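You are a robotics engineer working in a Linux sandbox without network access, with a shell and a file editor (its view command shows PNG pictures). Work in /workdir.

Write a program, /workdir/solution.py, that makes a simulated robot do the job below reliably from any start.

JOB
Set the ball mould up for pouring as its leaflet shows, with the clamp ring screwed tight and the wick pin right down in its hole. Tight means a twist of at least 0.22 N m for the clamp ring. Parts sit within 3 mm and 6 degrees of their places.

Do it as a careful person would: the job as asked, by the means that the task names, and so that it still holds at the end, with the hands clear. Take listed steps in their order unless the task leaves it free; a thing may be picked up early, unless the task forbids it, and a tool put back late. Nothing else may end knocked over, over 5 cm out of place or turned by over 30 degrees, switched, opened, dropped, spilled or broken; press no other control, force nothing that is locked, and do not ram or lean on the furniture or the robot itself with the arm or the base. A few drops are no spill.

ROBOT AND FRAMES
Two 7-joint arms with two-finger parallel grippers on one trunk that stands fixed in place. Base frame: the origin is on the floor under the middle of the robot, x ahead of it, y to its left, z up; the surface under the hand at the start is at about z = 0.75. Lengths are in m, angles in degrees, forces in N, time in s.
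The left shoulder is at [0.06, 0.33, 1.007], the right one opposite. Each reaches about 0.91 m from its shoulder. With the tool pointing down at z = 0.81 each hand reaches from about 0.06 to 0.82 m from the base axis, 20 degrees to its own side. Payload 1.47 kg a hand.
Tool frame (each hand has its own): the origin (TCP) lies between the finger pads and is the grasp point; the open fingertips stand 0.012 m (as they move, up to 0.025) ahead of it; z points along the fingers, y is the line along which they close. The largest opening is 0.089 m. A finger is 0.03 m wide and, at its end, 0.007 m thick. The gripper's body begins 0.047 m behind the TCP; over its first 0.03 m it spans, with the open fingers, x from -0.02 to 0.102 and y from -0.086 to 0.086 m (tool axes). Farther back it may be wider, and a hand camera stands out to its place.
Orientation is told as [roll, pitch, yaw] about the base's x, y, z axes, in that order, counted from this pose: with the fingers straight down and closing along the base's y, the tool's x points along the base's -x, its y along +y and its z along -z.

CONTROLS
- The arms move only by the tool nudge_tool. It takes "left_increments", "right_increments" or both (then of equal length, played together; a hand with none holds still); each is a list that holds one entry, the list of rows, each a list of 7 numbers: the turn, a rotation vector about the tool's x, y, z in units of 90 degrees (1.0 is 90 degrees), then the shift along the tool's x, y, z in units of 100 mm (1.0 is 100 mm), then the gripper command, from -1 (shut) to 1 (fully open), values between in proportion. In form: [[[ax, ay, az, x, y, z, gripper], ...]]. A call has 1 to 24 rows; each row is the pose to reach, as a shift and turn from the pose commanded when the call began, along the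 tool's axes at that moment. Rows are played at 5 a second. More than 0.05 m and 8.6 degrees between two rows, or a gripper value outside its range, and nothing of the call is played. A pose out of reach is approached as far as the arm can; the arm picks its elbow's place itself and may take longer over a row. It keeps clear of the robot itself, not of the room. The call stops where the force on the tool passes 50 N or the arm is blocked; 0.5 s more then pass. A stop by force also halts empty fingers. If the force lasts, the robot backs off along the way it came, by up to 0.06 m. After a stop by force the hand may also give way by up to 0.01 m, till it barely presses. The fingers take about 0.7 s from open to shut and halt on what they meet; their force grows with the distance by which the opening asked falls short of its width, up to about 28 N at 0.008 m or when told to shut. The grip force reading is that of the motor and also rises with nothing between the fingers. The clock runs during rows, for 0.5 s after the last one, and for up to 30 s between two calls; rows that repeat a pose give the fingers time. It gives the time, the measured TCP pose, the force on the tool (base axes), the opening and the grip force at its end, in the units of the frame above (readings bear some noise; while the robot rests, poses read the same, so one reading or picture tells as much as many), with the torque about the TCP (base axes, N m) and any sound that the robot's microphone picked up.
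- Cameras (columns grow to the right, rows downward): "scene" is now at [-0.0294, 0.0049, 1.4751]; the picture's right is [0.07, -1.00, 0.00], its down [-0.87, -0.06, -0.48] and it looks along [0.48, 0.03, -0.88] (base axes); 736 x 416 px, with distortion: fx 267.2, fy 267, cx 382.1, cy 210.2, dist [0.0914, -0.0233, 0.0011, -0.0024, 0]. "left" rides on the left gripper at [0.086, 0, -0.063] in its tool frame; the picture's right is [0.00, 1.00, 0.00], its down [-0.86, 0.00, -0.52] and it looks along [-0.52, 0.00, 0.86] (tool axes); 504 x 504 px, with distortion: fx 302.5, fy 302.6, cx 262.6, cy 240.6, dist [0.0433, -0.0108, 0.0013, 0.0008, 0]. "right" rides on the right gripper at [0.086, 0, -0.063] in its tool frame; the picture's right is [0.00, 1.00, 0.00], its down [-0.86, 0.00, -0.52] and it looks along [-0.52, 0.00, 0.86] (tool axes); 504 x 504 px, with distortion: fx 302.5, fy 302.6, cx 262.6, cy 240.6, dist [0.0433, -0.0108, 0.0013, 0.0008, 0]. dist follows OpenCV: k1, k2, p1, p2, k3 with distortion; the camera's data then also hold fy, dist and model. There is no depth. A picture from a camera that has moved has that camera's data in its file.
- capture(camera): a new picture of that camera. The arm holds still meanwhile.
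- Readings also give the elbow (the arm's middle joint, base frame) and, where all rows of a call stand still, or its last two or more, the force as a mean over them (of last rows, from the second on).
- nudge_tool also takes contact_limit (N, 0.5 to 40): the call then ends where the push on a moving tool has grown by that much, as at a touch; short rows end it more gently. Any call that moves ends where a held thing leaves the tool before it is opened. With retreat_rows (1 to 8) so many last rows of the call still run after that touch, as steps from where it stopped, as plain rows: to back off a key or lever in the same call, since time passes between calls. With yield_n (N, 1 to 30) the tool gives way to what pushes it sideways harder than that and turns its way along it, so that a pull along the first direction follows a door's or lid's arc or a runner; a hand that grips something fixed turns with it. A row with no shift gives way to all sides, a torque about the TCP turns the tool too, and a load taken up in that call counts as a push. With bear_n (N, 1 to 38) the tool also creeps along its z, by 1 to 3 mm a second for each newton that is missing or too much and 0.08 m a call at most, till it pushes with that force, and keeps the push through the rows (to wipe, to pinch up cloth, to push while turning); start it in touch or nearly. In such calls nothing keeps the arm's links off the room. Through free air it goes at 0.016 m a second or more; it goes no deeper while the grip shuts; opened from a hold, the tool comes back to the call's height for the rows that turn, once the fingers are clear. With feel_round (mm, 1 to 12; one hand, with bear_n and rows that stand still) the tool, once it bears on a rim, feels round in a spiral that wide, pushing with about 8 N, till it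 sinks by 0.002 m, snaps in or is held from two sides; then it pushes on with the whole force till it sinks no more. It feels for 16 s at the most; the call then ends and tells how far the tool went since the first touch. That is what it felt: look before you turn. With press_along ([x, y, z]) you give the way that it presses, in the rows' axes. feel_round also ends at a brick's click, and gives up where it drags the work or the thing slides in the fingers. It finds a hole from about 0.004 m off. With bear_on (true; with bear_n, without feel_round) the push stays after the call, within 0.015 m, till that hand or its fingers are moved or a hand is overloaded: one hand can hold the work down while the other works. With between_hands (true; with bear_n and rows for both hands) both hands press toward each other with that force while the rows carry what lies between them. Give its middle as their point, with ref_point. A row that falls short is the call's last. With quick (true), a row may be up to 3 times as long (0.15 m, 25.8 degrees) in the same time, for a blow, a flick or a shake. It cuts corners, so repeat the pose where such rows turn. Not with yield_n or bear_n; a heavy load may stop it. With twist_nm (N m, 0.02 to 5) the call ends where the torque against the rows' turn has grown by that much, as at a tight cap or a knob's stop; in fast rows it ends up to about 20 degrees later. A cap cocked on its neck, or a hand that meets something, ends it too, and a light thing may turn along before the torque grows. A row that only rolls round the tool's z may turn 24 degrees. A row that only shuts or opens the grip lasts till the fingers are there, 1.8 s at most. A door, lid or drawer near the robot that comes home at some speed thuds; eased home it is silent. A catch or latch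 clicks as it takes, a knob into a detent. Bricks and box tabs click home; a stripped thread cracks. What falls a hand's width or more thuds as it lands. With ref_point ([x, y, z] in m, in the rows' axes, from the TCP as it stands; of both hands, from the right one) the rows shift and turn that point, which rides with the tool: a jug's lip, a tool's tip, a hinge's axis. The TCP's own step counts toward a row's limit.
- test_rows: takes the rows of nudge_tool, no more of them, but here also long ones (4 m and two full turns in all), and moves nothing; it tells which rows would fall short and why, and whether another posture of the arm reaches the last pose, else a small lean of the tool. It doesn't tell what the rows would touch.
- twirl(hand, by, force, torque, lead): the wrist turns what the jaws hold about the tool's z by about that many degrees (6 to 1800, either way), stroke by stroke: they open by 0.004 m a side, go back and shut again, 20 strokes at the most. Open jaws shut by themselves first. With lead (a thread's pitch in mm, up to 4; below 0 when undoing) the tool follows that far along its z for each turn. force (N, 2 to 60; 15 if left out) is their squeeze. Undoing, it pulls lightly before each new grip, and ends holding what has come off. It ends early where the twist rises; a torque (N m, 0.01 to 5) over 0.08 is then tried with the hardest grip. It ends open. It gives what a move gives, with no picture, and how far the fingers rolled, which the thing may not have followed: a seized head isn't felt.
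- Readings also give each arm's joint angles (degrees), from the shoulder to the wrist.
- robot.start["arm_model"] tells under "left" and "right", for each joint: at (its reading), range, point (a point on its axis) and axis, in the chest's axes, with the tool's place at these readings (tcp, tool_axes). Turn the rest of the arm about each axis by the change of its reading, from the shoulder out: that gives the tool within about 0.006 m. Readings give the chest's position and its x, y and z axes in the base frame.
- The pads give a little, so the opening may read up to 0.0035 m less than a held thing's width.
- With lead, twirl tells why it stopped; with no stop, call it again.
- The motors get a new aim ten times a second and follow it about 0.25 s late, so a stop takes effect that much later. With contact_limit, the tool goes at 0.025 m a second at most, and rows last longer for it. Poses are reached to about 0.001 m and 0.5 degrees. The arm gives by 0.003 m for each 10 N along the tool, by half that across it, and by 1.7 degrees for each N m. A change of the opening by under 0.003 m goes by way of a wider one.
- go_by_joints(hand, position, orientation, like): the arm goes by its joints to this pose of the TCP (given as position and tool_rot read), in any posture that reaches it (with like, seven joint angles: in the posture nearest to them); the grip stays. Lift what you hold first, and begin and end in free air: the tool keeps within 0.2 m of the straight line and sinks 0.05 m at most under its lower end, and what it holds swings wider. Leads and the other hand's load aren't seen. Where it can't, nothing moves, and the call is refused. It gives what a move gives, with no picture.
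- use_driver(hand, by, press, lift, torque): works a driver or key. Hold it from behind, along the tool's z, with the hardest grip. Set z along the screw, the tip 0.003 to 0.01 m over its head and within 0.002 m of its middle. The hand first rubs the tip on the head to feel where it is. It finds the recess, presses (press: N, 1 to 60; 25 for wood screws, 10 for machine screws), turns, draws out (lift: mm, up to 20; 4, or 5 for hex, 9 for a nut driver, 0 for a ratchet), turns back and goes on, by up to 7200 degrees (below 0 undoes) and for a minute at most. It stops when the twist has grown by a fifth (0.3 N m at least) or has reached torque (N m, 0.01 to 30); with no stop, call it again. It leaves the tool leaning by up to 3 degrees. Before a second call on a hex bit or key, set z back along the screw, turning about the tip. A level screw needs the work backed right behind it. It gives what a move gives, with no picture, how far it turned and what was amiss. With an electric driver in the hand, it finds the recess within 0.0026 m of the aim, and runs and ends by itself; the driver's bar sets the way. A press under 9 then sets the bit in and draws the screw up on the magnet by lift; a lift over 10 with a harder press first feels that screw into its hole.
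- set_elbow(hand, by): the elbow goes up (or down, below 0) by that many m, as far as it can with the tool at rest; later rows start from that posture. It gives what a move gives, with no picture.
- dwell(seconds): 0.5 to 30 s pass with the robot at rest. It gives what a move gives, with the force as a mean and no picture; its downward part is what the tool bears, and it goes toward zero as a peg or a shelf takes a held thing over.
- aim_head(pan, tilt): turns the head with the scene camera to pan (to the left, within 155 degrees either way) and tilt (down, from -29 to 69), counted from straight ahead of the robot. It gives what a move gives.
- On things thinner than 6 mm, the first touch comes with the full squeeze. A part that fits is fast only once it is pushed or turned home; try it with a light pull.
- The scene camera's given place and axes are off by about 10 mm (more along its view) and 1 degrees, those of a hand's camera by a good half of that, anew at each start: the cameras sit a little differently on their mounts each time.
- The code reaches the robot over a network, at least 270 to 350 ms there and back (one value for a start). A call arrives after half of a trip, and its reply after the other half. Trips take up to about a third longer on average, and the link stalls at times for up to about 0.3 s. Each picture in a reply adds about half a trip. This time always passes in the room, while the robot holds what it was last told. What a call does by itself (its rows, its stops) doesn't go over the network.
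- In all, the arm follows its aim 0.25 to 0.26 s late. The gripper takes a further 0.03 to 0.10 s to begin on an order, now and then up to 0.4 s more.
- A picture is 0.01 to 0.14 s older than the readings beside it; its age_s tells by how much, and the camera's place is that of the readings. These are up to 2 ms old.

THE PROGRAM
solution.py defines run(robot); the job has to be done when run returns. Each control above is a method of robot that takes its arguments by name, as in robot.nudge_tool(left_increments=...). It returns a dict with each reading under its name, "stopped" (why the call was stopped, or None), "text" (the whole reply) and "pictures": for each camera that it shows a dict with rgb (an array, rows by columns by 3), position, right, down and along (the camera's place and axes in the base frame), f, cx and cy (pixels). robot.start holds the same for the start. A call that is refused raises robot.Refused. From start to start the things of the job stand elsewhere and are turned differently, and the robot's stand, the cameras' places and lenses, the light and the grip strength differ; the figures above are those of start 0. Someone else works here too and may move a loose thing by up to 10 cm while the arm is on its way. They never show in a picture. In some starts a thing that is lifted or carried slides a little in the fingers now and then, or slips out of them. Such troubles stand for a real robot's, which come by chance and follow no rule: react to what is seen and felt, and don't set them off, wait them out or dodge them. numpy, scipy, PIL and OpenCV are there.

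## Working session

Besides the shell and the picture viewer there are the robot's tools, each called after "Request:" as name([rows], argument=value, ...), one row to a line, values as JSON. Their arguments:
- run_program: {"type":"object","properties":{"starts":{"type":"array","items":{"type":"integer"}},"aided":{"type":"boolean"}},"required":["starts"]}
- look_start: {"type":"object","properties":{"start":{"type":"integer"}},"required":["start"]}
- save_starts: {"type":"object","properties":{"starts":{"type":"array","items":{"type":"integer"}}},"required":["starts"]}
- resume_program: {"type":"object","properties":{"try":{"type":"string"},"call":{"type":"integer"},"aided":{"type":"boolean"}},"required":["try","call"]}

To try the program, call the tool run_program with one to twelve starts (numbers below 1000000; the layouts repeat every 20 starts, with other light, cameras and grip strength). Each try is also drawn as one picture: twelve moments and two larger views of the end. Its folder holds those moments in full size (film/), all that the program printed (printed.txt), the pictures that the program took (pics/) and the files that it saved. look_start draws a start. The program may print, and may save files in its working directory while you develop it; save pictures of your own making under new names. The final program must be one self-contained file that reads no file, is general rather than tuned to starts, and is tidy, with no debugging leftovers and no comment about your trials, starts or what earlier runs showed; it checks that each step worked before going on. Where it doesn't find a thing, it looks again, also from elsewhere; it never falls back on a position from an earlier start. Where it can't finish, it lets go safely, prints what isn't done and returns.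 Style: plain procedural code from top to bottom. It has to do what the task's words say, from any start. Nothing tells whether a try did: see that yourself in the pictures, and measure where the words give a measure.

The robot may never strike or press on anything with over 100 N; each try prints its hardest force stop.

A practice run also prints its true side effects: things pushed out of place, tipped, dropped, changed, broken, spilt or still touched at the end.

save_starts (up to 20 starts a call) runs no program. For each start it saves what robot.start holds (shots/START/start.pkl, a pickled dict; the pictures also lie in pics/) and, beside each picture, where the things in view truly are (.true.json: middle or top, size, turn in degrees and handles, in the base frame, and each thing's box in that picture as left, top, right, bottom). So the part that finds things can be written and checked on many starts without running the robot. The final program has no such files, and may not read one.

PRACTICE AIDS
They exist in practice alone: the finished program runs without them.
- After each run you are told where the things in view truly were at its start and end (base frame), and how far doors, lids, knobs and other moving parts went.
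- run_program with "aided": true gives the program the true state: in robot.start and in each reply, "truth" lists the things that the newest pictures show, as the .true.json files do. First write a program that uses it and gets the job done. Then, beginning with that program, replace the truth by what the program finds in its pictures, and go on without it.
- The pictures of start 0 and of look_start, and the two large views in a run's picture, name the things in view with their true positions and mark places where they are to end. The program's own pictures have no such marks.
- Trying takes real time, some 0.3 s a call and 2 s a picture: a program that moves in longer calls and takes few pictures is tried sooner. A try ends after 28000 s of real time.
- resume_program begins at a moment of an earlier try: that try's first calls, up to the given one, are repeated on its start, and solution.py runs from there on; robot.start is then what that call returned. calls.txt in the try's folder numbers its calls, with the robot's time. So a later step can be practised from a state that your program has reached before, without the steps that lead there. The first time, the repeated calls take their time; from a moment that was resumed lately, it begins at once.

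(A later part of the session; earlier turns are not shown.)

View /workdir/v/a.png

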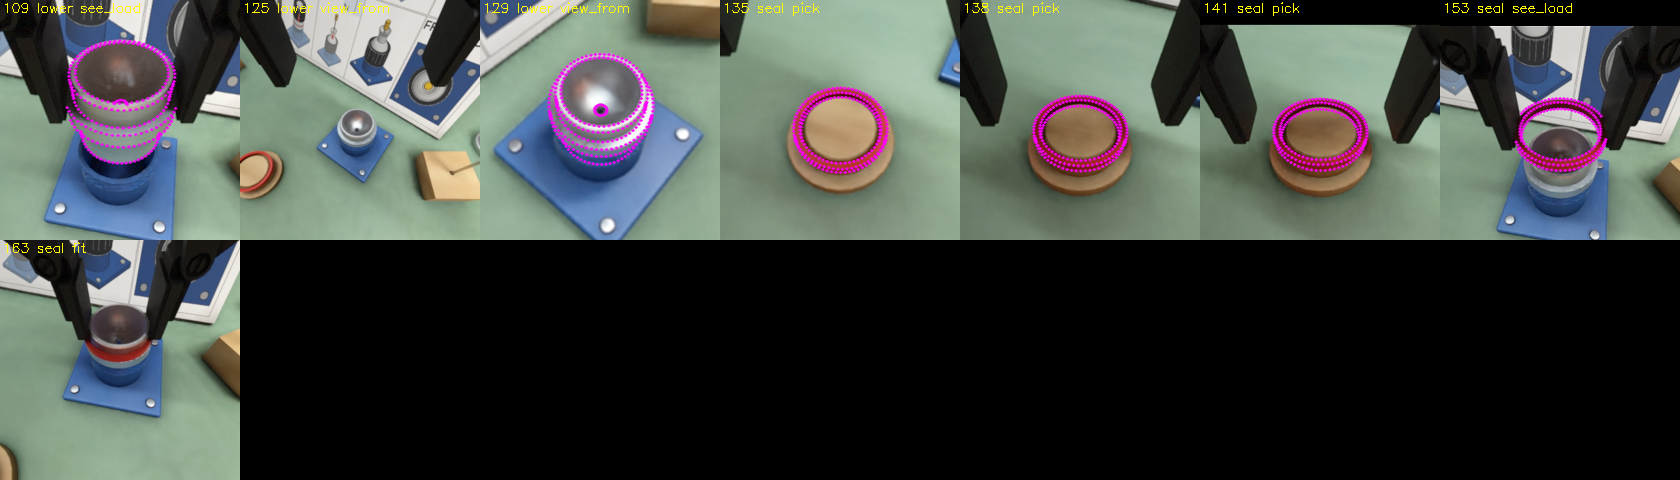

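```bash
cd /workdir; grep -h "inspect pin\|see pin\|held pin\|in funnel" runs/010_start{3,5,7,8}/trace.txt | cut -c1-150; grep -h "twirl" runs/010_start{3,5,7,8}/trace.txt | cut -d'|' -f2; grep -h -B3 -A3 "PICK FAILED" runs/010_start{3,5}/trace.txt runs/009_start10/trace.txt | cut -c1-150; sed -n 43,50p runs/010_start2/calls.txt
```

```text
435 #197   look held pin c[457.8 167.1 916.9] tilt 0.2 w 12.20 27.10 TRUE [457. 167. 917.] [0.868, 0.966] tilt 1
435 #197   see pin c[457.6 167.4 917. ] tilt 0.7 moved 0.88
444 #203   look held pin c[460.7 110.6 861.2] tilt 0.3 w 12.20 27.30 TRUE [460. 110. 862.] [0.812, 0.911] tilt 1
444 #203   in funnel True
460 #211   inspect pin c[463.9 110.3 826.1] tilt 1.0 h 27.17 0.86 TRUE [462. 110. 826.] [0.777, 0.875] tilt 3
445 #200   look held pin c[541.4  39.8 917.9] tilt 0.1 w 11.90 27.80 TRUE [541.  40. 917.] [0.868, 0.966] tilt 0
445 #200   see pin c[540.6  40.3 917.2] tilt 0.8 moved 1.86
454 #205   look held pin c[560.5 -39.8 862. ] tilt 0.1 w 11.90 27.50 TRUE [560. -40. 862.] [0.812, 0.911] tilt 1
454 #205   in funnel True
469 #213   inspect pin c[561.1 -38.5 826.8] tilt 0.5 h 27.56 0.86 TRUE [561. -39. 826.] [0.777, 0.875] tilt 1
387 #175   look held pin c[ 494.  -119.9  916.3] tilt 0.3 w 12.10 27.80 TRUE [ 494. -120.  916.] [0.867, 0.965] tilt 1
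387 #175   see pin c[ 493.9 -119.1  916.4] tilt 0.8 moved 1.72
398 #182   look held pin c[510.2 -38.9 862.1] tilt 0.4 w 12.10 27.90 TRUE [510. -40. 862.] [0.813, 0.911] tilt 1
398 #182   in funnel True
413 #190   inspect pin c[512.4 -37.7 826.3] tilt 1.2 h 27.07 0.82 TRUE [512. -39. 826.] [0.777, 0.875] tilt 3
423 #183   look held pin c[569.  166.5 918.7] tilt 0.3 w 12.00 27.50 TRUE [569. 166. 919.] [0.87, 0.968] tilt 0
423 #183   see pin c[568.7 166.6 918.7] tilt 0.8 moved 0.71
437 #192   look held pin c[559.1 111.1 862.8] tilt 0.1 w 12.00 27.80 TRUE [560. 110. 863.] [0.814, 0.912] tilt 1
437 #192   in funnel True
452 #200   inspect pin c[562.9 109.  826.2] tilt 1.5 h 27.22 0.90 TRUE [562. 109. 826.] [0.777, 0.875] tilt 3
 the twist at the wrist rose to the torque asked for [('fingers rolled', 1121.0), ('strokes', 8)]
 the twist at the wrist rose to the torque asked for [('fingers rolled', 1074.0), ('strokes', 8)]
 the twist at the wrist rose to the torque asked for [('fingers rolled', 1084.0), ('strokes', 8)]
 None [('fingers rolled', 940.0), ('strokes', 6)]
 the twist at the wrist rose to the torque asked for [('fingers rolled', 135.0), ('strokes', 3)]
63 #35   grasp right [ 0.   0.  13.5]
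94 #38   settle lower c[307.  -95.5 770.5] tilt 0.0 0.80 TRUE [306. -96. 770.] [0.75, 0.791] tilt 0
100 #41   settle lower c[311.5 -97.7 770.5] tilt 0.0 0.08 TRUE [364. -97. 770.] [0.75, 0.791] tilt 0
105 #44 PICK FAILED lower
105 #44 SEARCH lower
111 #50   find lower c[364.8 -96.6 770.5] tilt 0.0 0.73 TRUE [364. -97. 770.] [0.75, 0.791] tilt 0
111 #50   grasp right [0.  0.  7.5]
--
63 #35   grasp right [ 0.   0.  22.5]
95 #38   settle lower c[431.5 150.5 770.5] tilt 0.0 0.69 TRUE [431. 151. 770.] [0.75, 0.791] tilt 0
102 #43   settle lower c[440.1 148.8 770.5] tilt 0.0 0.04 TRUE [484. 108. 770.] [0.75, 0.791] tilt 0
108 #46 PICK FAILED lower
108 #46 SEARCH lower
121 #54   find lower c[483.5 109.2 770.5] tilt 0.0 0.62 TRUE [484. 108. 770.] [0.75, 0.791] tilt 0
121 #54   grasp left [0.  0.  2.5]
--
62 #35   grasp right [  0.    0.  -16.1] [ 0.   0.  -3.4]
92 #38   settle lower c[449.7  46.1 770.5] tilt 0.0 0.71 TRUE [449.  45. 770.] [0.75, 0.791] tilt 0
97 #41   settle lower c[458.5  46.8 770.5] tilt 0.0 0.09 TRUE [503.  38. 770.] [0.75, 0.791] tilt 0
101 #43 PICK FAILED lower
101 #43 SEARCH lower
107 #49   find lower c[503.9  39.1 770.5] tilt 0.0 0.64 TRUE [503.  38. 770.] [0.75, 0.791] tilt 0
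107 #49   grasp right [ 0.   0.  39.7] [ 0.   0.  -3.4]
43 103.7 s nudge_tool
44 105.0 s nudge_tool
45 106.2 s nudge_tool
46 108.1 s nudge_tool
47 109.6 s nudge_tool
48 113.8 s nudge_tool
49 114.1 s capture
50 116.0 s nudge_tool
```

```bash
cd /workdir/dev; wc -l *.py; cat vis.py
```

```text
   46 ba.py
   17 dbg.py
   12 dbgrun.py
   76 dev.py
   13 e1.py
   11 e2.py
   52 e3.py
   54 e4.py
  207 find.py
   80 g1.py
   26 geo.py
   41 hand.py
   33 lib0.py
   18 m1.py
  347 main.py
   14 mont.py
  107 mot.py
   10 p1.py
   24 p2.py
  113 plan.py
   11 r1.py
   20 show.py
   29 t1.py
    7 t2.py
   23 t3.py
   36 t4.py
   15 t5.py
   21 t6.py
   27 t7.py
   21 t8.py
  320 vis.py
 1831 total
import math
import cv2
import numpy as np
from scipy.optimize import least_squares
from scipy.spatial.transform import Rotation as Rot

TABLE = 0.75
UP = np.array([0.0, 0.0, 1.0])
DOWN_POSE = np.diag([-1.0, 1.0, -1.0])

SHAPES = {
    'stand': dict(
        body=[(0, 0), (45, 0), (45, 8), (26, 8), (26, 44), (25, 45), (23, 45), (23, 8), (0, 8)],
        rims=[(22.95, 44.9), (25.8, 8)],
        walls=[(25.8, 10, 25.8, 42)]),
    'lower': dict(
        body=[(0, 0), (20.5, 0), (22, 1.5), (22, 22), (26, 22), (26, 30), (22, 30), (22, 40), (21, 41),
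              (19.3, 41), (17, 31), (10, 24), (0, 21)],
        rims=[(19.3, 40.7), (22.1, 39.9), (26.05, 29.9), (22.05, 29.9), (26, 21.8), (21.9, 1.5), (3.2, 21.4)],
        walls=[(26, 23, 26, 29), (22, 3, 22, 20), (22, 31, 22, 39)]),
    'seal': dict(
        body=[(22.6, 0), (26, 0), (26, 5), (22.6, 5)],
        rims=[(25.95, 4.9), (22.6, 4.7), (25.9, 0.1), (22.6, 0)],
        walls=[(25.9, 1, 25.9, 4)]),
    'upper': dict(
        body=[(0, 0), (26, 0), (26, 8.5), (22, 8.5), (20.5, 15), (16.5, 22), (11.2, 26), (11.2, 41), (15, 48),
              (12.3, 48), (7.5, 40), (7.5, 20), (0, 20)],
        rims=[(15.05, 47.7), (12.35, 47.7), (26.1, 8.5), (22.2, 8.5), (26.05, -0.2), (11.3, 25.5)],
        walls=[(26, 1, 26, 7), (11.2, 27, 11.2, 40), (11.8, 42, 14.6, 47)]),
    'ring': dict(
        body=[(26.4, 0), (29.5, 0), (29.5, 35), (23, 35), (23, 32), (26.4, 32)],
        rims=[(23.05, 34.9), (29.25, 34.8), (29.3, 0), (26.4, 0.7)],
        walls=[(29.7, 2, 29.7, 33)]),
    'pin': dict(
        body=[(0, 0), (1.5, 0), (1.5, 82), (6, 82), (6, 98), (0, 98)],
        rims=[(5.8, 96.9), (5.8, 82.7)],
        walls=[(5.85, 84, 5.85, 96), (1.45, 2, 1.45, 80)]),
    'head': dict(
        body=[(0, 82), (6, 82), (6, 98), (0, 98)],
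        rims=[(5.8, 96.9), (5.8, 82.7)],
        walls=[(5.85, 84, 5.85, 96)]),
    'rest': dict(
        body=[(0, 0), (32, 0), (32, 7.5), (24, 7.5), (24, 18), (20, 18), (20, 21.5), (0, 21.5)],
        rims=[(31.75, 7.4), (31.9, 0), (19.7, 21.4)], walls=[]),
    'block': dict(body=[(0, 0), (28, 0), (28, 34), (0, 34)], rims=[], walls=[]),
}
PLATE, PLATE_TOP, BOLT_AT, BOLT_R, BOLT_TOP = 44.7, 7.2, 35.9, 3.8, 8.5
CELL = 0.25


def unit(v):
    return v / np.maximum(np.linalg.norm(v, axis=-1, keepdims=True), 1e-12)


def turn(vec):
    return Rot.from_rotvec(vec).as_matrix()


def solid(name):
    shape = SHAPES[name]
    if 'raster' not in shape:
        img = np.zeros((480, 240), np.uint8)
        outline = np.array(shape['body'], float) / CELL + [0, 20]
        cv2.fillPoly(img, [np.round(outline).astype(np.int32)], 1)
        shape['raster'] = cv2.erode(img, np.ones((5, 5), np.uint8), borderType=cv2.BORDER_REPLICATE) > 0
    return shape['raster']


def camera(pic, mount=np.zeros(6)):
    u, _, vt = np.linalg.svd(np.stack([pic['right'], pic['down'], pic['along']], 1))
    axes = u @ vt
    return dict(pic=pic, at=np.asarray(pic['position']) + axes @ mount[:3], axes=axes @ turn(mount[3:]))


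def project(cam, points):
    pic = cam['pic']
    q = (np.asarray(points) - cam['at']) @ cam['axes']
    depth = np.maximum(q[..., 2], 1e-3)
    x, y = np.clip(q[..., 0] / depth, -1.9, 1.9), np.clip(q[..., 1] / depth, -1.9, 1.9)
    k1, k2, p1, p2, k3 = pic.get('dist', np.zeros(5))
    r2 = np.minimum(x * x + y * y, 3.0)
    k = 1 + r2 * (k1 + r2 * (k2 + r2 * k3))
    xd = x * k + 2 * p1 * x * y + p2 * (r2 + 2 * x * x)
    yd = y * k + p1 * (r2 + 2 * y * y) + 2 * p2 * x * y
    return np.stack([pic['f'] * xd + pic['cx'], pic.get('fy', pic['f']) * yd + pic['cy']], -1)


def sample(img, px):
    flat = px.reshape(-1, 2).astype(np.float32)
    count = len(flat)
    flat = np.concatenate([flat, np.zeros((-count % 500 + 500, 2), np.float32)]).reshape(-1, 500, 2)
    out = cv2.remap(img, flat, None, cv2.INTER_LINEAR)
    return out.reshape((-1,) + img.shape[2:])[:count].reshape(px.shape[:-1] + img.shape[2:])


def slopes(pic):
    if 'slopes' not in pic:
        img = cv2.GaussianBlur(pic['rgb'].astype(np.float32), (0, 0), 0.6)
        level = np.sqrt(cv2.GaussianBlur(img.mean(2), (0, 0), 5) / 100 + 0.1)[..., None]
        pic['slopes'] = [cv2.Scharr(img, -1, *d) / 32 / level for d in ((1, 0), (0, 1))]
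    return pic['slopes']


def contrast(pic, px, normal):
    gx, gy = slopes(pic)
    return np.linalg.norm(sample(gx, px) * normal[..., :1] + sample(gy, px) * normal[..., 1:], axis=-1)


def circle(r, z, count, x=0.0, y=0.0):
    a = np.arange(count) * 2 * np.pi / count
    return (np.stack([x + r * np.cos(a), y + r * np.sin(a), z + 0 * a], 1),
            np.stack([-np.sin(a), np.cos(a), 0 * a], 1))


def outline(thing, eye):
    """points and tangents in the thing's own frame"""
    shape = SHAPES[thing['name']]
    eye = (eye - thing['at']) @ thing['axes'] * 1000
    pieces = [circle(r, z, int(12 + 2.2 * r)) for r, z in shape['rims']]
    far, heading = math.hypot(eye[0], eye[1]), math.atan2(eye[1], eye[0])
    for r0, z0, r1, z1 in shape['walls']:
        s = (r1 - r0) / (z1 - z0)
        z = np.linspace(z0, z1, int(2 + (z1 - z0) / 1.5))
        r = r0 + s * (z - z0)
        c = (r + s * (eye[2] - z)) / max(far, 1e-6)
        z, r, c = z[abs(c) < 0.9], r[abs(c) < 0.9], c[abs(c) < 0.9]
        a = np.r_[heading + np.arccos(c), heading - np.arccos(c)]
        z, r = np.r_[z, z], np.r_[r, r]
        pieces.append((np.stack([r * np.cos(a), r * np.sin(a), z], 1),
                       np.stack([s * np.cos(a), s * np.sin(a), 1 + 0 * a], 1)))
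    if thing['name'] == 'stand':
        t = np.linspace(-0.93, 0.93, 24) * PLATE
        for k in range(4):
            quarter = turn(UP * k * np.pi / 2)
            near = (eye @ quarter)[0] > PLATE + 0.35 * eye[2]
            for z in (PLATE_TOP, 0.0) if near else (PLATE_TOP,):
                pieces.append((np.stack([PLATE + 0 * t, t, z + 0 * t], 1) @ quarter.T, np.tile(quarter[:, 1], (24, 1))))
            pieces.append(circle(BOLT_R, BOLT_TOP, 14, *(quarter @ [BOLT_AT, BOLT_AT, 0])[:2]))
    ids = np.concatenate([np.full(len(p), k) for k, (p, _) in enumerate(pieces)])
    return np.concatenate([p for p, _ in pieces]) / 1000, np.concatenate([t for _, t in pieces]), ids


def hidden(points, eye, things):
    path = points[:, None] + unit(eye - points)[:, None] * np.r_[1:12:0.7, 12:110:1.5][:, None] / 1000
    out = np.zeros(len(points), bool)
    for thing in things:
        q = (path - thing['at']) @ thing['axes'] * (1000 / CELL)
        col = np.minimum(np.hypot(q[..., 0], q[..., 1]) + 0.5, 239).astype(int)
        row = np.clip(q[..., 2] + 20.5, 0, 479).astype(int)
        out |= solid(thing['name'])[row, col].any(1)
    return out


def behind_fingers(cam, points):
    pic = cam['pic']
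    if 'tool' not in pic:
        return np.zeros(points.shape[:-1], bool)
    at, axes, width = pic['tool']
    eye, q = (cam['at'] - at) @ axes, (points - at) @ axes
    tip = 0.026 - 0.012 * (width / 0.089) ** 2
    out = np.zeros(points.shape[:-1], bool)
    for half, inner, outer, front in ((0.0165, width / 2 - 0.001, width / 2 + 0.011, tip),
                                      (0.018, width / 2 - 0.001, width / 2 + 0.03, tip - 0.02),
                                      (0.025, 0.0, 0.09, -0.04)):
        for side in (1, -1):
            way = (q - eye) * [1, side, 1] + 1e-9
            a = (np.array([-half, inner, -0.1]) - eye * [1, side, 1]) / way
            b = (np.array([half, outer, front]) - eye * [1, side, 1]) / way
            enter, leave = np.minimum(a, b).max(-1), np.maximum(a, b).min(-1)
            out |= (enter < leave) & (enter < 1) & (leave > 0)
    return out


def in_view(cam, points):
    px = project(cam, points)
    rows, cols = cam['pic']['rgb'].shape[:2]
    inside = (px > 4).all(-1) & (px[..., 0] < cols - 5) & (px[..., 1] < rows - 5)
    return inside & ((points - cam['at']) @ cam['axes'][:, 2] > 0.02) & ~behind_fingers(cam, points)


def visible_edges(cam, thing, others=()):
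    own, tangent, ids = outline(thing, cam['at'])
    points = thing['at'] + own @ thing['axes'].T
    keep = in_view(cam, points) & ~hidden(points, cam['at'], [thing, *others])
    own, points, tangent = own[keep], points[keep], tangent[keep] @ thing['axes'].T
    px = project(cam, points)
    along = unit(project(cam, points + tangent * 1e-4) - px)
    return own, px, np.stack([-along[:, 1], along[:, 0]], 1), ids[keep]


def snap(pic, px, normal, reach):
    steps = np.arange(-reach - 0.5, reach + 0.6, 0.5)
    c = contrast(pic, px[:, None] + normal[:, None] * steps[:, None], normal[:, None])
    mid = c[:, 1:-1]
    peak = (mid >= c[:, :-2]) & (mid > c[:, 2:])
    merit = peak * mid / (mid + 8) * np.exp(-0.5 * (steps[1:-1] / (0.8 * reach)) ** 2)
    k, i = merit.argmax(1), np.arange(len(px))
    at = px + normal * steps[k + 1][:, None]
    a, b, c = contrast(pic, at + normal * np.array([-0.8, 0, 0.8])[:, None, None], normal)
    shift = np.clip(0.4 * (c - a) / np.maximum(2 * b - a - c, 1e-3), -0.5, 0.5)
    weight = (merit[i, k] > 0) * np.clip((b - 2.5) / 10, 0, 1)
    return at + normal * shift[:, None], weight


def thing_at(name, at, axes=np.eye(3)):
    return dict(name=name, at=np.array(at, float), axes=axes)


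def moved(thing, x, frame=np.eye(3), pivot=0.0):
    spin = turn(frame @ x[3:6])
    arm = thing['axes'][:, 2] * pivot
    return thing_at(thing['name'], thing['at'] + frame @ x[:3] + arm - spin @ arm, spin @ thing['axes'])


def adjust(build, sigma, reaches, x=None):
    sigma = np.asarray(sigma, float)
    x = np.zeros(len(sigma)) if x is None else np.array(x, float)
    free = np.flatnonzero(sigma)
    for reach in reaches:
        views = build(x)
        edges = [visible_edges(*view) for view in views]
        snaps = [snap(cam['pic'], px, normal, reach) for (cam, *_), (_, px, normal, _) in zip(views, edges)]

        def misses(views):
            return np.concatenate([((project(cam, thing['at'] + own @ thing['axes'].T) - goal) * normal).sum(1)
                                   for (cam, thing, _), (own, _, normal, _), (goal, _) in zip(views, edges, snaps)])

        miss, weight = misses(views), np.concatenate([w for _, w in snaps])
        if len(miss) < 12:
            return x, 0.0
        slope = np.stack([(misses(build(x + np.eye(len(x))[k] * 1e-5)) - miss) / 1e-5 for k in free], 1)
        step = np.zeros(len(free))
        for spread in np.geomspace(reach, 0.35 * reach, 8):
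            w = weight / (1 + ((miss + slope @ step) / spread) ** 2)
            step = -np.linalg.solve(slope.T @ (slope * w[:, None]) + np.diag(sigma[free] ** -2.0),
                                    slope.T @ (w * miss) + x[free] / sigma[free] ** 2)
        x[free] += step
    return x, float(np.mean((abs(miss + slope @ step) < 0.7) * np.minimum(3 * weight, 1)))


def edge_scores(thing, cams, shifts, others=()):
    total, count = np.zeros(len(shifts)), 0
    for cam in cams:
        own, _, normal, _ = visible_edges(cam, thing, others)
        every = 1 + len(own) // 220
        own, normal = own[::every], normal[::every]
        px = project(cam, thing['at'] + own @ thing['axes'].T + shifts[:, None])
        gx, gy = (sample(g, px) for g in slopes(cam['pic']))
        across = ((gx * normal[:, :1] + gy * normal[:, 1:]) ** 2).sum(-1)
        energy = (gx * gx + gy * gy).sum(-1)
        total += ((2 * across - energy) / (energy + 60)).sum(1)
        count += len(own)
    return total / max(count, 30)


def lattice(reach, step, first=(1, 0, 0), second=(0, 1, 0)):
    t = np.arange(-round(reach / step), round(reach / step) + 1) * step
    return (t[:, None, None] * np.array(first) + t[None, :, None] * np.array(second)).reshape(-1, 3)


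def locate(thing, cams, reach, others=(), sigma=(0.003, 0.003, 0, 0, 0, 0)):
    shifts = lattice(reach, min(max(reach / 10, 0.0006), 0.0015))
    start = thing_at(thing['name'], thing['at'] + shifts[edge_scores(thing, cams, shifts, others).argmax()], thing['axes'])
    x, support = adjust(lambda x: [(cam, moved(start, x), others) for cam in cams], sigma, (2.5, 1.5, 1.0))
    return moved(start, x), support


def colour(pic, kind):
    if 'colours' not in pic:
        img = cv2.GaussianBlur(pic['rgb'].astype(np.float32), (0, 0), 0.9) + 3
        r, g, b = np.moveaxis(img, -1, 0)
        cloth = (g > 1.06 * r) & (g > 1.03 * b) & (g > 35)
        table = np.median(img[cloth], 0) if cloth.sum() > 2000 else np.array([92, 120, 95.0])
        light, red, blue = g / table[1], 0.86 * r / g * table[1] / table[0], 0.79 * b / g * table[1] / table[2]
        green = (red > 0.7) & (red < 0.95) & (blue > 0.66) & (blue < 0.88) & (light > 0.2)
        grey = ~green & (red > 0.85) & (red < 1.45) & (blue > 0.83) & (blue < 1.2)
        pic['colours'] = {name: mask.astype(np.float32) for name, mask in dict(
            table=green, metal=grey & (light > 0.3), paper=grey & (light > 0.7),
            black=(light < 0.3) & (red < 1.4) & (blue < 1.4) | grey & (light < 0.8) & (red < 1.08) & (blue > 0.92),
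            blue=(blue > 1.15 * red) & (blue > 1.12), red=(red > 1.75) & (blue > 0.55),
            yellow=(blue < 0.48) & (red > 0.95) & (red < 2.5) & (light > 0.08),
            wood=(red > 1.08) & (red < 1.7) & (blue > 0.5) & (blue < 0.83)).items()}
    return pic['colours'][kind]


def stand_hull(stand):
    corners = [(x, y, z) for x in (-45, 45) for y in (-45, 45) for z in (1, 7)]
    return stand['at'] + np.concatenate([corners, circle(26, 44, 24)[0]]) @ stand['axes'].T / 1000


def calibrate(pics, guess):
    ways = circle(1, 0, 24)[0][:, :2]
    seen = []
    for pic in pics:
        cam = camera(pic)
        count, labels, stats, middles = cv2.connectedComponentsWithStats(colour(pic, 'blue').astype(np.uint8))
        expected = project(cam, stand_hull(thing_at('stand', guess)))
        area = cv2.contourArea(cv2.convexHull(expected.astype(np.float32)))
        off = np.linalg.norm(middles - expected.mean(0), axis=1)
        fits = (stats[:, 4] > 0.5 * area) & (stats[:, 4] < 1.5 * area) & (off < 0.7 * math.sqrt(area))
        if fits.any():
            blob = np.argwhere(labels == np.where(fits, off, np.inf).argmin())[:, ::-1]
            seen.append((pic, (blob @ ways.T).max(0)))
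    if len(seen) < 3:
        return None

    def stand_of(x):
        return thing_at('stand', guess + x[6:9], turn(UP * x[9]))

    def misses(x):
        hull = stand_hull(stand_of(x))
        return np.concatenate([(project(camera(pic, x[:6]), hull) @ ways.T).max(0) - reach for pic, reach in seen]
                              + [x[:9] / sigma[:9]])

    sigma = np.array([0.01, 0.01, 0.01, 0.008, 0.008, 0.008, 0.05, 0.05, 0.001, 1])
    x = min((least_squares(misses, np.eye(10)[9] * yaw, loss='soft_l1', x_scale=sigma) for yaw in (-0.5, 0, 0.5)),
            key=lambda fit: fit.cost).x
    sigma[8] = 0.0003
    x, support = adjust(lambda x: [(camera(pic, x[:6]), stand_of(x), ()) for pic, _ in seen], sigma, (2.5, 1.5, 1.5, 1.0), x)
    return x[:6], stand_of(x), support
```

```bash
cd /workdir/dev; cat find.py hand.py
```

```text
MAP_CELL, MAP_SIZE = 0.004, 240
LEAFLET_WIDTH, LEAFLET_HEIGHT, LEAFLET_LEAN = 0.42, 0.265, math.radians(20)
SURE = 0.42

PARTS = {
    'lower': dict(title='lower mould half', colour='metal', patches=[(8, 30), (15, 38), (21, 40)], middle=0.03, blob=(0.022,),
                  rests=[0.0], lies=[(0.0215, 79), (0.041, 180)],
                  width=0.052, height=0.041, hold=0.0235, entry=0.045, seat=0.023),
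    'seal': dict(title='seal', colour='red', patches=[(24.3, 4)], middle=0.004, blob=(0.028, 0.02), holder='rest',
                 rests=[0.018, 0.0], lies=[],
                 width=0.052, height=0.005, hold=0.0, entry=0.064, seat=0.053),
    'upper': dict(title='upper mould half', colour='metal', patches=[(24, 8), (13, 47), (9, 40)], middle=0.022, blob=(0.022,),
                  rests=[0.0], lies=[(0.025, 105.5), (0.048, 180)],
                  width=0.052, height=0.048, hold=0.002, entry=0.064, seat=0.058),
    'ring': dict(title='clamp ring', colour='black', patches=[(26, 33), (28, 25)], middle=0.025, blob=(0.031, 0.018),
                 rests=[0.0], lies=[(0.03, 90), (0.035, 180)],
                 width=0.060, height=0.035, hold=0.014, entry=0.067, seat=0.0425),
    'pin': dict(title='wick pin', colour='yellow', patches=[(3, 87), (3, 94)], middle=0.09, blob=(0.005,), holder='block',
                rests=[0.008], lies=[(0.0015, 86.9)],
                width=0.012, height=0.098, hold=0.083, entry=0.06, seat=0.027),
}


def map_points(middle, z):
    t = (np.arange(MAP_SIZE) - MAP_SIZE / 2) * MAP_CELL
    x, y = np.meshgrid(middle[0] + t, middle[1] + t, indexing='ij')
    return np.stack([x, y, z + 0 * x], -1)


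def share(cams, kind, points):
    """For each point: the views that see this colour there, and the views that see it at all."""
    hits, views = np.zeros(points.shape[:-1], np.float32), np.zeros(points.shape[:-1], np.float32)
    for cam in cams:
        seen = in_view(cam, points)
        hits += seen * sample(colour(cam['pic'], kind), project(cam, points))
        views += seen
    return hits, views


def fraction(cams, kind, points):
    hits, views = share(cams, kind, points)
    return hits / np.maximum(views, 1)


def disc(outer, inner=-1.0):
    t = np.arange(-math.ceil(outer / MAP_CELL), math.ceil(outer / MAP_CELL) + 1) * MAP_CELL
    r = np.hypot(t[:, None], t)
    kernel = ((r <= outer) & (r > inner)).astype(np.float32)
    return kernel / kernel.sum()


def spot_stand(cam):
    points = map_points([0.55, 0.0], TABLE + 0.02)
    blue, table = (fraction([cam], kind, points) > 0.5 for kind in ('blue', 'table'))
    count, labels, stats, _ = cv2.connectedComponentsWithStats(blue.astype(np.uint8))
    best, found = 0.5, None
    for k in range(1, count):
        area = stats[k, 4] * MAP_CELL ** 2
        if 0.004 < area < 0.016:
            blob = (labels == k).astype(np.uint8)
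            around = cv2.dilate(blob, np.ones((11, 11), np.uint8)) > cv2.dilate(blob, np.ones((5, 5), np.uint8))
            merit = table[around].mean() * min(area / 0.007, 1)
            if merit > best:
                best, found = merit, points[blob > 0].mean(0) - UP * 0.02
    return found


def find_leaflets(cams, middle):
    points = map_points(middle, TABLE + 0.002)
    table, paper = fraction(cams, 'table', points), fraction(cams, 'paper', points)
    t = np.arange(MAP_SIZE) - MAP_SIZE / 2
    leaflets = []
    for _ in range(2):
        best, found = 0.15, None
        for yaw in np.radians(np.arange(-90, 90, 1.5)):
            axes = turn(UP * yaw)
            cells = (t[:, None, None] * axes[:2, 0] + t[:, None] * axes[:2, 1] + MAP_SIZE / 2)[..., ::-1]
            near, far = sample(table, cells), sample(paper, cells)
            deep = cv2.blur(np.roll(far, -8, 0), (1, 13))
            edge = np.roll(near, 2, 0) * (far + np.roll(far, -1, 0)) / 2 * np.minimum(deep / 0.4, 1) - 0.3 * np.roll(far, 1, 0)
            merit = cv2.blur(edge, (round(LEAFLET_WIDTH / MAP_CELL), 1), borderType=cv2.BORDER_CONSTANT) * (t[:, None] > 0)
            if merit.max() > best:
                i, j = np.unravel_index(merit.argmax(), merit.shape)
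                best, found = merit.max(), thing_at('leaflet', middle + axes @ [t[i] - 1, t[j], 0] * MAP_CELL, axes)
        if found is None:
            break
        found['merit'] = best
        leaflets.append(found)
        table[under_leaflet(found, points, 0.03)] = 0
    return leaflets


def under_leaflet(leaflet, points, margin):
    q = (points - leaflet['at']) @ leaflet['axes']
    return (q[..., 0] > -margin) & (abs(q[..., 1]) < LEAFLET_WIDTH / 2 + margin)


def leaflet_points(leaflet):
    y, z = np.meshgrid(np.linspace(-0.5, 0.5, 29) * LEAFLET_WIDTH, np.linspace(0, LEAFLET_HEIGHT, 18))
    return leaflet['at'] + np.stack([z * math.tan(LEAFLET_LEAN), y, z], -1).reshape(-1, 3) @ leaflet['axes'].T


def find_clutter(cams, middle, leaflets, known):
    """Points that may belong to other things on the table: no view sees the table through them."""
    ground = map_points(middle, TABLE)
    hits, views = share(cams, 'table', ground)
    free = cv2.morphologyEx((hits > 0.6).astype(np.uint8), cv2.MORPH_OPEN, np.ones((2, 2), np.uint8))
    _, labels, stats, _ = cv2.connectedComponentsWithStats(free)
    top = np.argwhere(labels == 1 + stats[1:, 4].argmax())[:, ::-1].astype(np.int32)
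    on_table = cv2.erode(cv2.fillConvexPoly(np.zeros_like(free), cv2.convexHull(top), 1), np.ones((7, 7), np.uint8))
    blocked = (on_table > free) & (views > 0)
    for leaflet in leaflets:
        blocked &= ~under_leaflet(leaflet, ground, 0.015)
    for thing in known:
        blocked &= np.linalg.norm(ground[..., :2] - thing['at'][:2], axis=-1) > (0.07 if thing['name'] == 'stand' else 0.048)
    blocked = cv2.morphologyEx(blocked.astype(np.uint8), cv2.MORPH_OPEN, np.ones((3, 3), np.uint8)) > 0
    points = ground[::2, ::2][blocked[::2, ::2]]
    cloud = [points + UP * 0.015]
    for z in (0.035, 0.06, 0.085, 0.11):
        points = points[share(cams, 'table', points + UP * z)[0] < 0.6]
        cloud.append(points + UP * z)
    return np.concatenate(cloud)


def resting(name, lying=False):
    """The ways a part can rest: (height of its foot's middle above the table, axes)."""
    if not lying:
        return [(z, np.eye(3)) for z in PARTS[name]['rests']]
    return [(z, turn(UP * yaw) @ turn(np.array([0, math.radians(tilt), 0])))
            for z, tilt in PARTS[name]['lies'] for yaw in np.radians(np.arange(0, 360, 15) if tilt < 170 else [0])]


def holder(thing):
    name = PARTS[thing['name']].get('holder')
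    on_it = name and abs(thing['at'][2] - TABLE - PARTS[thing['name']]['rests'][0]) < 0.004 and thing['axes'][2, 2] > 0.95
    return [thing_at(name, [*thing['at'][:2], TABLE])] if on_it else []


def coloured(thing, cams):
    """How well the colours agree with the part being there, from 0 to 1."""
    part = PARTS[thing['name']]
    checks = [(part['colour'], part['patches'])]
    if thing['name'] == 'seal' and thing['at'][2] < TABLE + 0.03:
        checks.append(('wood' if holder(thing) else 'table', [(8, 2), (14, 2)]))
    agreement = 1.0
    for kind, patches in checks:
        points = np.concatenate([circle(r, z, 16)[0] for r, z in patches]) / 1000
        hits, views = share(cams, kind, thing['at'] + points @ thing['axes'].T)
        agreement *= min(2 * hits.sum() / max(views.sum(), 8), 1.0)
    return agreement


def middle_of(thing):
    return thing['at'] + thing['axes'][:, 2] * PARTS[thing['name']]['middle']


def best_views(cams, point, count):
    around = point + circle(0.03, 0, 8)[0]
    merit = [in_view(cam, around).mean() * unit(cam['at'] - point)[2] ** 2 / np.linalg.norm(cam['at'] - point) ** 0.5
             * (in_view(cam, around).mean() > 0.6) for cam in cams]
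    return [cams[k] for k in np.argsort(merit)[::-1][:count] if merit[k] > 0]


def settle(thing, cams, reach):
    lying = abs(thing['axes'][2, 2]) < 0.9
    sigma = (0.003, 0.003, 0, 0, 0, 0.2 * lying)
    if thing['name'] == 'pin' and not lying:
        sigma = (0.003, 0.003, 0, 0.01, 0.01, 0)
    return locate(thing, cams, reach, holder(thing), sigma)


def find_part(name, cams, middle, taken=(), leaflets=(), lying=False):
    part, poses = PARTS[name], resting(name, lying)
    heights = sorted({round(z + axes[2, 2] * part['middle'], 3) for z, axes in poses})
    beside = cv2.filter2D(fraction(cams, 'table', map_points(middle, TABLE)), -1, disc(0.075, 0.05))
    tried = []
    for height in heights:
        points = map_points(middle, TABLE + height)
        tint = fraction(cams, part['colour'], points)
        blob = cv2.filter2D(tint, -1, disc(*part['blob'])) - cv2.filter2D(tint, -1, disc(0.065, 0.045))
        blob *= np.clip(beside / 0.4, 0, 1) ** 2
        for leaflet in leaflets:
            blob[under_leaflet(leaflet, points, 0.0)] *= 0.3
        for spot in taken:
            blob[np.linalg.norm(points[..., :2] - spot[:2], axis=-1) < 0.04] = 0
        for _ in range(6):
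            spot = points[np.unravel_index(blob.argmax(), blob.shape)]
            if blob.max() < 0.15:
                break
            blob[np.linalg.norm(points - spot, axis=-1) < 0.035] = 0
            views = best_views(cams, spot, 3)
            for z, axes in poses:
                if views and round(z + axes[2, 2] * part['middle'], 3) == height:
                    thing = thing_at(name, spot - axes[:, 2] * part['middle'], axes)
                    shifts = lattice(0.02, 0.002)
                    scores = edge_scores(thing, views, shifts, holder(thing))
                    thing['at'] += shifts[scores.argmax()]
                    tried.append((scores.max() * coloured(thing, views), thing, views))
    best, found = 0.0, None
    for _, thing, views in sorted(tried, key=lambda entry: -entry[0])[:3]:
        thing, support = settle(thing, views, 0.002)
        merit = support * coloured(thing, views)
        if merit > best:
            best, found = merit, thing
    return found, best


def fit_in_hand(cam, thing, frame, pivot, others=()):
    """Fits a held thing that may have slid between the pads or turned about their axis."""
    shifts = lattice(0.008 if thing['name'] == 'head' else 0.012, 0.001, frame[:, 0], frame[:, 2])
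    penalty = 0.01 * np.linalg.norm(shifts, axis=1) * 1000 * (thing['name'] == 'head')
    best, start = -np.inf, thing
    for tilt in np.radians(np.arange(-30, 31, 3)):
        tilted = moved(thing, np.array([0, 0, 0, 0, tilt, 0]), frame, pivot)
        scores = edge_scores(tilted, [cam], shifts, others) - penalty
        if scores.max() > best:
            best, start = scores.max(), thing_at(thing['name'], tilted['at'] + shifts[scores.argmax()], tilted['axes'])
    fits = []
    for guess, sigma in ((thing, (0.0003, 0.0002, 0.0003, 0.001, 0.002, 0)), (start, (0.002, 0.0003, 0.002, 0.002, 0.05, 0))):
        x, support = adjust(lambda x: [(cam, moved(guess, x, frame, pivot), others)], sigma, (2.5, 1.5, 1.0))
        fits.append((moved(guess, x, frame, pivot), support))
    return fits[int(fits[1][1] > fits[0][1] + 0.08)][0]


def aim_pin(cam, pin, frame):
    """Turns a held pin about its head until its tip lies where the shaft ends in the picture."""
    pivot, side = PARTS['pin']['middle'], frame[:, 1]
    head = middle_of(pin)
    ray = unit(head - cam['at'])
    angles = np.radians(np.arange(14, 110, 0.25))[:, None]
    ways = np.cos(angles) * ray + np.sin(angles) * unit(np.cross(side, ray))
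    img = np.log(cv2.GaussianBlur(cam['pic']['rgb'].astype(np.float32), (0, 0), 0.7) + 25)
    best, way = -np.inf, None
    for lean in np.radians(np.arange(-3, 3.1, 0.3)):
        tips = head + pivot * unit(ways + side * lean)
        px = project(cam, tips)
        normal = unit(project(cam, tips + side * 0.001) - px)
        strip = sample(img, px + normal * np.array([-7, -5, -1.3, 0, 1.3, 5, 7])[:, None, None])
        inner = np.minimum(*(np.linalg.norm(strip[2:5] - strip[k], axis=-1).mean(0) for k in (1, 5)))
        outer = np.linalg.norm(strip[[0, 6]] - strip[[1, 5]], axis=-1).mean(0)
        bar = np.maximum(inner - 1.5 * outer, 0)
        gain = np.cumsum((bar / (bar + 0.1) - 0.35) * np.linalg.norm(np.gradient(px, axis=0), axis=1))
        if gain.max() > best:
            best, way = gain.max(), unit(tips[gain.argmax()] - head)
    spin = Rot.align_vectors([-way], [pin['axes'][:, 2]])[0].as_matrix()
    return thing_at('pin', head + way * pivot, spin @ pin['axes'])
```

```bash
cd /workdir/dev; cat mot.py plan.py
```

```text
CAMERA_AT = np.array([0.086, 0.0, -0.063])
CAMERA_AXES = np.array([[0, 1, 0], [-0.8552, 0, -0.5182], [-0.5182, 0, 0.8552]]).T
OPEN = 0.089
SIDE = {'left': 1, 'right': -1}
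state = {}


def facing(yaw, pitch=0.0):
    return Rot.from_euler('yz', [pitch, yaw], degrees=True).as_matrix() @ DOWN_POSE


def tip_ahead(width):
    return 0.0254 - 0.056 * (1 - math.sqrt(1 - ((width / 2 - 0.007) / 0.058) ** 2))


def call(control, **arguments):
    state['reading'] = getattr(state['robot'], control)(**arguments)
    return state['reading']


def tool(hand):
    reading = state['reading']
    axes = Rot.from_euler('xyz', reading[hand + '_tool_rot'], degrees=True).as_matrix() @ DOWN_POSE
    return np.array(reading[hand + '_position']) + state['offset'][hand], axes


def opening(hand):
    return state['reading'][hand + '_gripper_width']


def poses_along(path, step, swing=7.5):
    poses = []
    for (at, axes), (goal, goal_axes) in zip(path, path[1:]):
        spin = Rot.from_matrix(axes.T @ goal_axes).as_rotvec()
        count = math.ceil(max(np.linalg.norm(goal - at) / step, np.degrees(np.linalg.norm(spin)) / swing, 1e-6))
        poses += [(at + (goal - at) * t, axes @ turn(spin * t)) for t in np.arange(1, count + 1) / count]
    return poses


def row(hand, spin=(0, 0, 0), shift=(0, 0, 0)):
    return [*(float(v) / 90 for v in spin), *(float(v) * 10 for v in shift), 2 * state['grip'][hand] / OPEN - 1]


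def play(hand, rows, **options):
    return not call('nudge_tool', **{hand + '_increments': [rows]}, **options)['stopped']


def follow(hand, path, step, **options):
    """Goes through the poses of the path; False if something stopped the hand."""
    for _ in range(12):
        start, frame = tool(hand)
        legs = [poses_along(leg, step) for leg in zip([(start, frame), *path], path)]
        poses = [(k, pose) for k, leg in enumerate(legs) for pose in leg + leg[-1:]]
        rows = [row(hand, Rot.from_matrix(frame.T @ axes).as_rotvec(degrees=True), (at - start) @ frame)
                for _, (at, axes) in poses[:24]]
        if not play(hand, rows, **options):
            return False
        if len(poses) <= 24:
            break
        path = path[poses[24][0]:]
    return True


def move(hand, at, axes=None, step=0.03, within=None, **options):
    axes = tool(hand)[1] if axes is None else axes
    for _ in range(4 if within else 1):
        if not follow(hand, [(np.array(at, float), axes)], step, **options):
            return False
        now, frame = tool(hand)
        if within and np.linalg.norm(now - at) < within and Rot.from_matrix(frame.T @ axes).magnitude() < 0.005:
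            break
    return True


def rise(hand, by, **options):
    return move(hand, tool(hand)[0] + UP * by, **options)


def grip(hand, width):
    state['grip'][hand] = float(np.clip(width, 0, OPEN))
    play(hand, [row(hand)] * 3)
    return opening(hand)


def unwind(hand):
    """Rolls the wrist back into the part of its range that the job uses."""
    model = state['robot'].start['arm_model'][hand]
    sense = np.sign(np.dot(model['axis'][6], model['tool_axes'][2]))
    for _ in range(3):
        roll = np.clip((-130 - state['reading'][hand + '_joint angles'][6]) * sense, -170, 170)
        if abs(roll) < 45:
            return
        count = math.ceil(abs(roll) / 15)
        play(hand, [row(hand, (0, 0, roll * k / count)) for k in range(1, count + 1)])


def look(hand):
    pic = state['robot'].capture(camera=hand)['pictures'][hand]
    nominal = camera(pic)
    axes = nominal['axes'] @ CAMERA_AXES.T
    at = nominal['at'] - axes @ CAMERA_AT
    state['offsets'][hand].append(at - state['reading'][hand + '_position'])
    state['offset'][hand] = np.median(state['offsets'][hand], 0)
    pic['tool'] = (at, axes, opening(hand))
    return camera(pic, state['mount'][hand])


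SHOULDER = {hand: np.array([0.06, 0.33 * side, 1.007]) for hand, side in SIDE.items()}
ARM, WRIST = 0.735, 0.265
SPARE = 0.022


def cylinder_points(thing):
    r, height = np.max(SHAPES[thing['name']]['body'], 0)
    r *= 1.3 if thing['name'] == 'block' else 1
    own = [circle(r * k, z, 12)[0] for z in np.linspace(0, height, 2 + int(height / 25)) for k in (0.4, 1)]
    return thing['at'] + np.concatenate(own) @ thing['axes'].T / 1000


def obstacles(but=()):
    things = [other for name, thing in state['parts'].items() if name not in but for other in (thing, *holder(thing))]
    things += state['holders']
    if 'stand' not in but:
        things += [thing_at('stand', state['middle']), *state['fitted']]
    return np.concatenate([state['clutter'], *map(leaflet_points, state['leaflets']), *map(cylinder_points, things)])


def hand_boxes(width, load=None):
    """Boxes in the tool frame round the fingertips, the knuckles, the body with the camera, the wrist and the load."""
    tip, half = tip_ahead(width), width / 2
    boxes = [((-0.016, -half - 0.01, tip - 0.025), (0.016, half + 0.01, tip)),
             ((-0.02, -half - 0.03, -0.047), (0.02, half + 0.03, tip - 0.025)),
             ((-0.02, -0.086, -0.11), (0.102, 0.086, -0.047)),
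             ((-0.05, -0.05, -0.32), (0.05, 0.05, -0.077))]
    if load:
        points = cylinder_points(load)
        boxes.append((points.min(0), points.max(0)))
    low, high = np.moveaxis(np.array(boxes), 1, 0)
    return (low + high) / 2, (high - low) / 2


def clearance(at, axes, boxes, points):
    middles, halves = boxes
    over_table = (at[2] + middles @ axes[2] - halves @ abs(axes[2]))[2:4].min() - TABLE
    points = points[np.linalg.norm(points - at + axes[:, 2] * 0.1, axis=1) < 0.26]
    outside = abs(((points - at) @ axes)[:, None] - middles) - halves
    distance = np.linalg.norm(np.maximum(outside, 0), axis=2) + np.minimum(outside.max(2), 0)
    return distance.min(initial=over_table)


def crowding(at, axes, boxes, points):
    return (max(0.025 - clearance(at, axes, boxes, points), 0) / 0.01) ** 2


def overreach(hand, at, axes):
    return np.linalg.norm(at - axes[:, 2] * WRIST - SHOULDER[hand]) - ARM


def strain(hand, at, axes):
    over = overreach(hand, at, axes)
    return (max(over + 0.035, 0) / 0.015) ** 2 + 50 * (over > -0.003)


def yaws(hand, at):
    """The yaws that the wrist allows at this place, each with a cost."""
    heading = math.degrees(math.atan2(*(at - SHOULDER[hand])[1::-1]))
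    return [(heading + SIDE[hand] * off, ((off - 30) / 100) ** 2 + (min(off, 0) / 15) ** 2) for off in range(-20, 161, 10)]


def within_reach(hand, at, axes):
    """The nearest place toward the robot where the hand reaches and keeps off the leaflets."""
    at = np.array(at, float)
    for _ in range(30):
        near = [leaflet for leaflet in state['leaflets'] if clearance(at, axes, hand_boxes(OPEN), leaflet_points(leaflet)) < 0.025]
        if near:
            at -= near[0]['axes'][:, 0] * 0.01
        elif overreach(hand, at, axes) > -0.015:
            at += unit((SHOULDER[hand] - at) * [1, 1, 0]) * 0.01
        else:
            break
    return at


def travel(hand, at, axes, step=0.035):
    """Goes up, across and down by the lowest and straightest way that keeps clear of everything."""
    start, frame = tool(hand)
    points, boxes = obstacles(), hand_boxes(opening(hand), state['load'])
    halfway = frame @ turn(Rot.from_matrix(frame.T @ axes).as_rotvec() / 2)
    inward = -unit((start + at) * [1, 1, 0])
    best, way = np.inf, None
    for lift in (0, 0.015, 0.03, 0.045, 0.06, 0.08, 0.1, 0.13, 0.16, 0.2):
        level = min(start[2], at[2]) + lift
        first, last = (np.array([p[0], p[1], max(p[2], level)]) for p in (start, at))
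        for detour in (0, 0.08, 0.16):
            path = [(first, frame), ((first + last) / 2 + inward * detour, halfway), (last, axes), (at, axes)]
            cost = (lift + detour) / 0.05
            for pose in poses_along(path[:3], 0.02, 15):
                if cost < best:
                    cost += crowding(*pose, boxes, points) + strain(hand, *pose) / 5
            if cost < best:
                best, way = cost, path if detour else path[:1] + path[2:]
    way = [pose for pose, before in zip(way, [(start, frame), *way]) if pose[1] is not before[1] or np.any(pose[0] != before[0])]
    return follow(hand, way or [(at, axes)], step)


def park(hand):
    if hand in state['parked']:
        return
    if tool(hand)[0][2] < 0.92:
        rise(hand, 0.92 - tool(hand)[0][2])
    unwind(hand)
    travel(hand, np.array([0.28, 0.40 * SIDE[hand], 1.08]), facing(25 * SIDE[hand]), 0.045)
    state['parked'].add(hand)


def take_turn(hand):
    park('left' if hand == 'right' else 'right')
    state['parked'].discard(hand)
```

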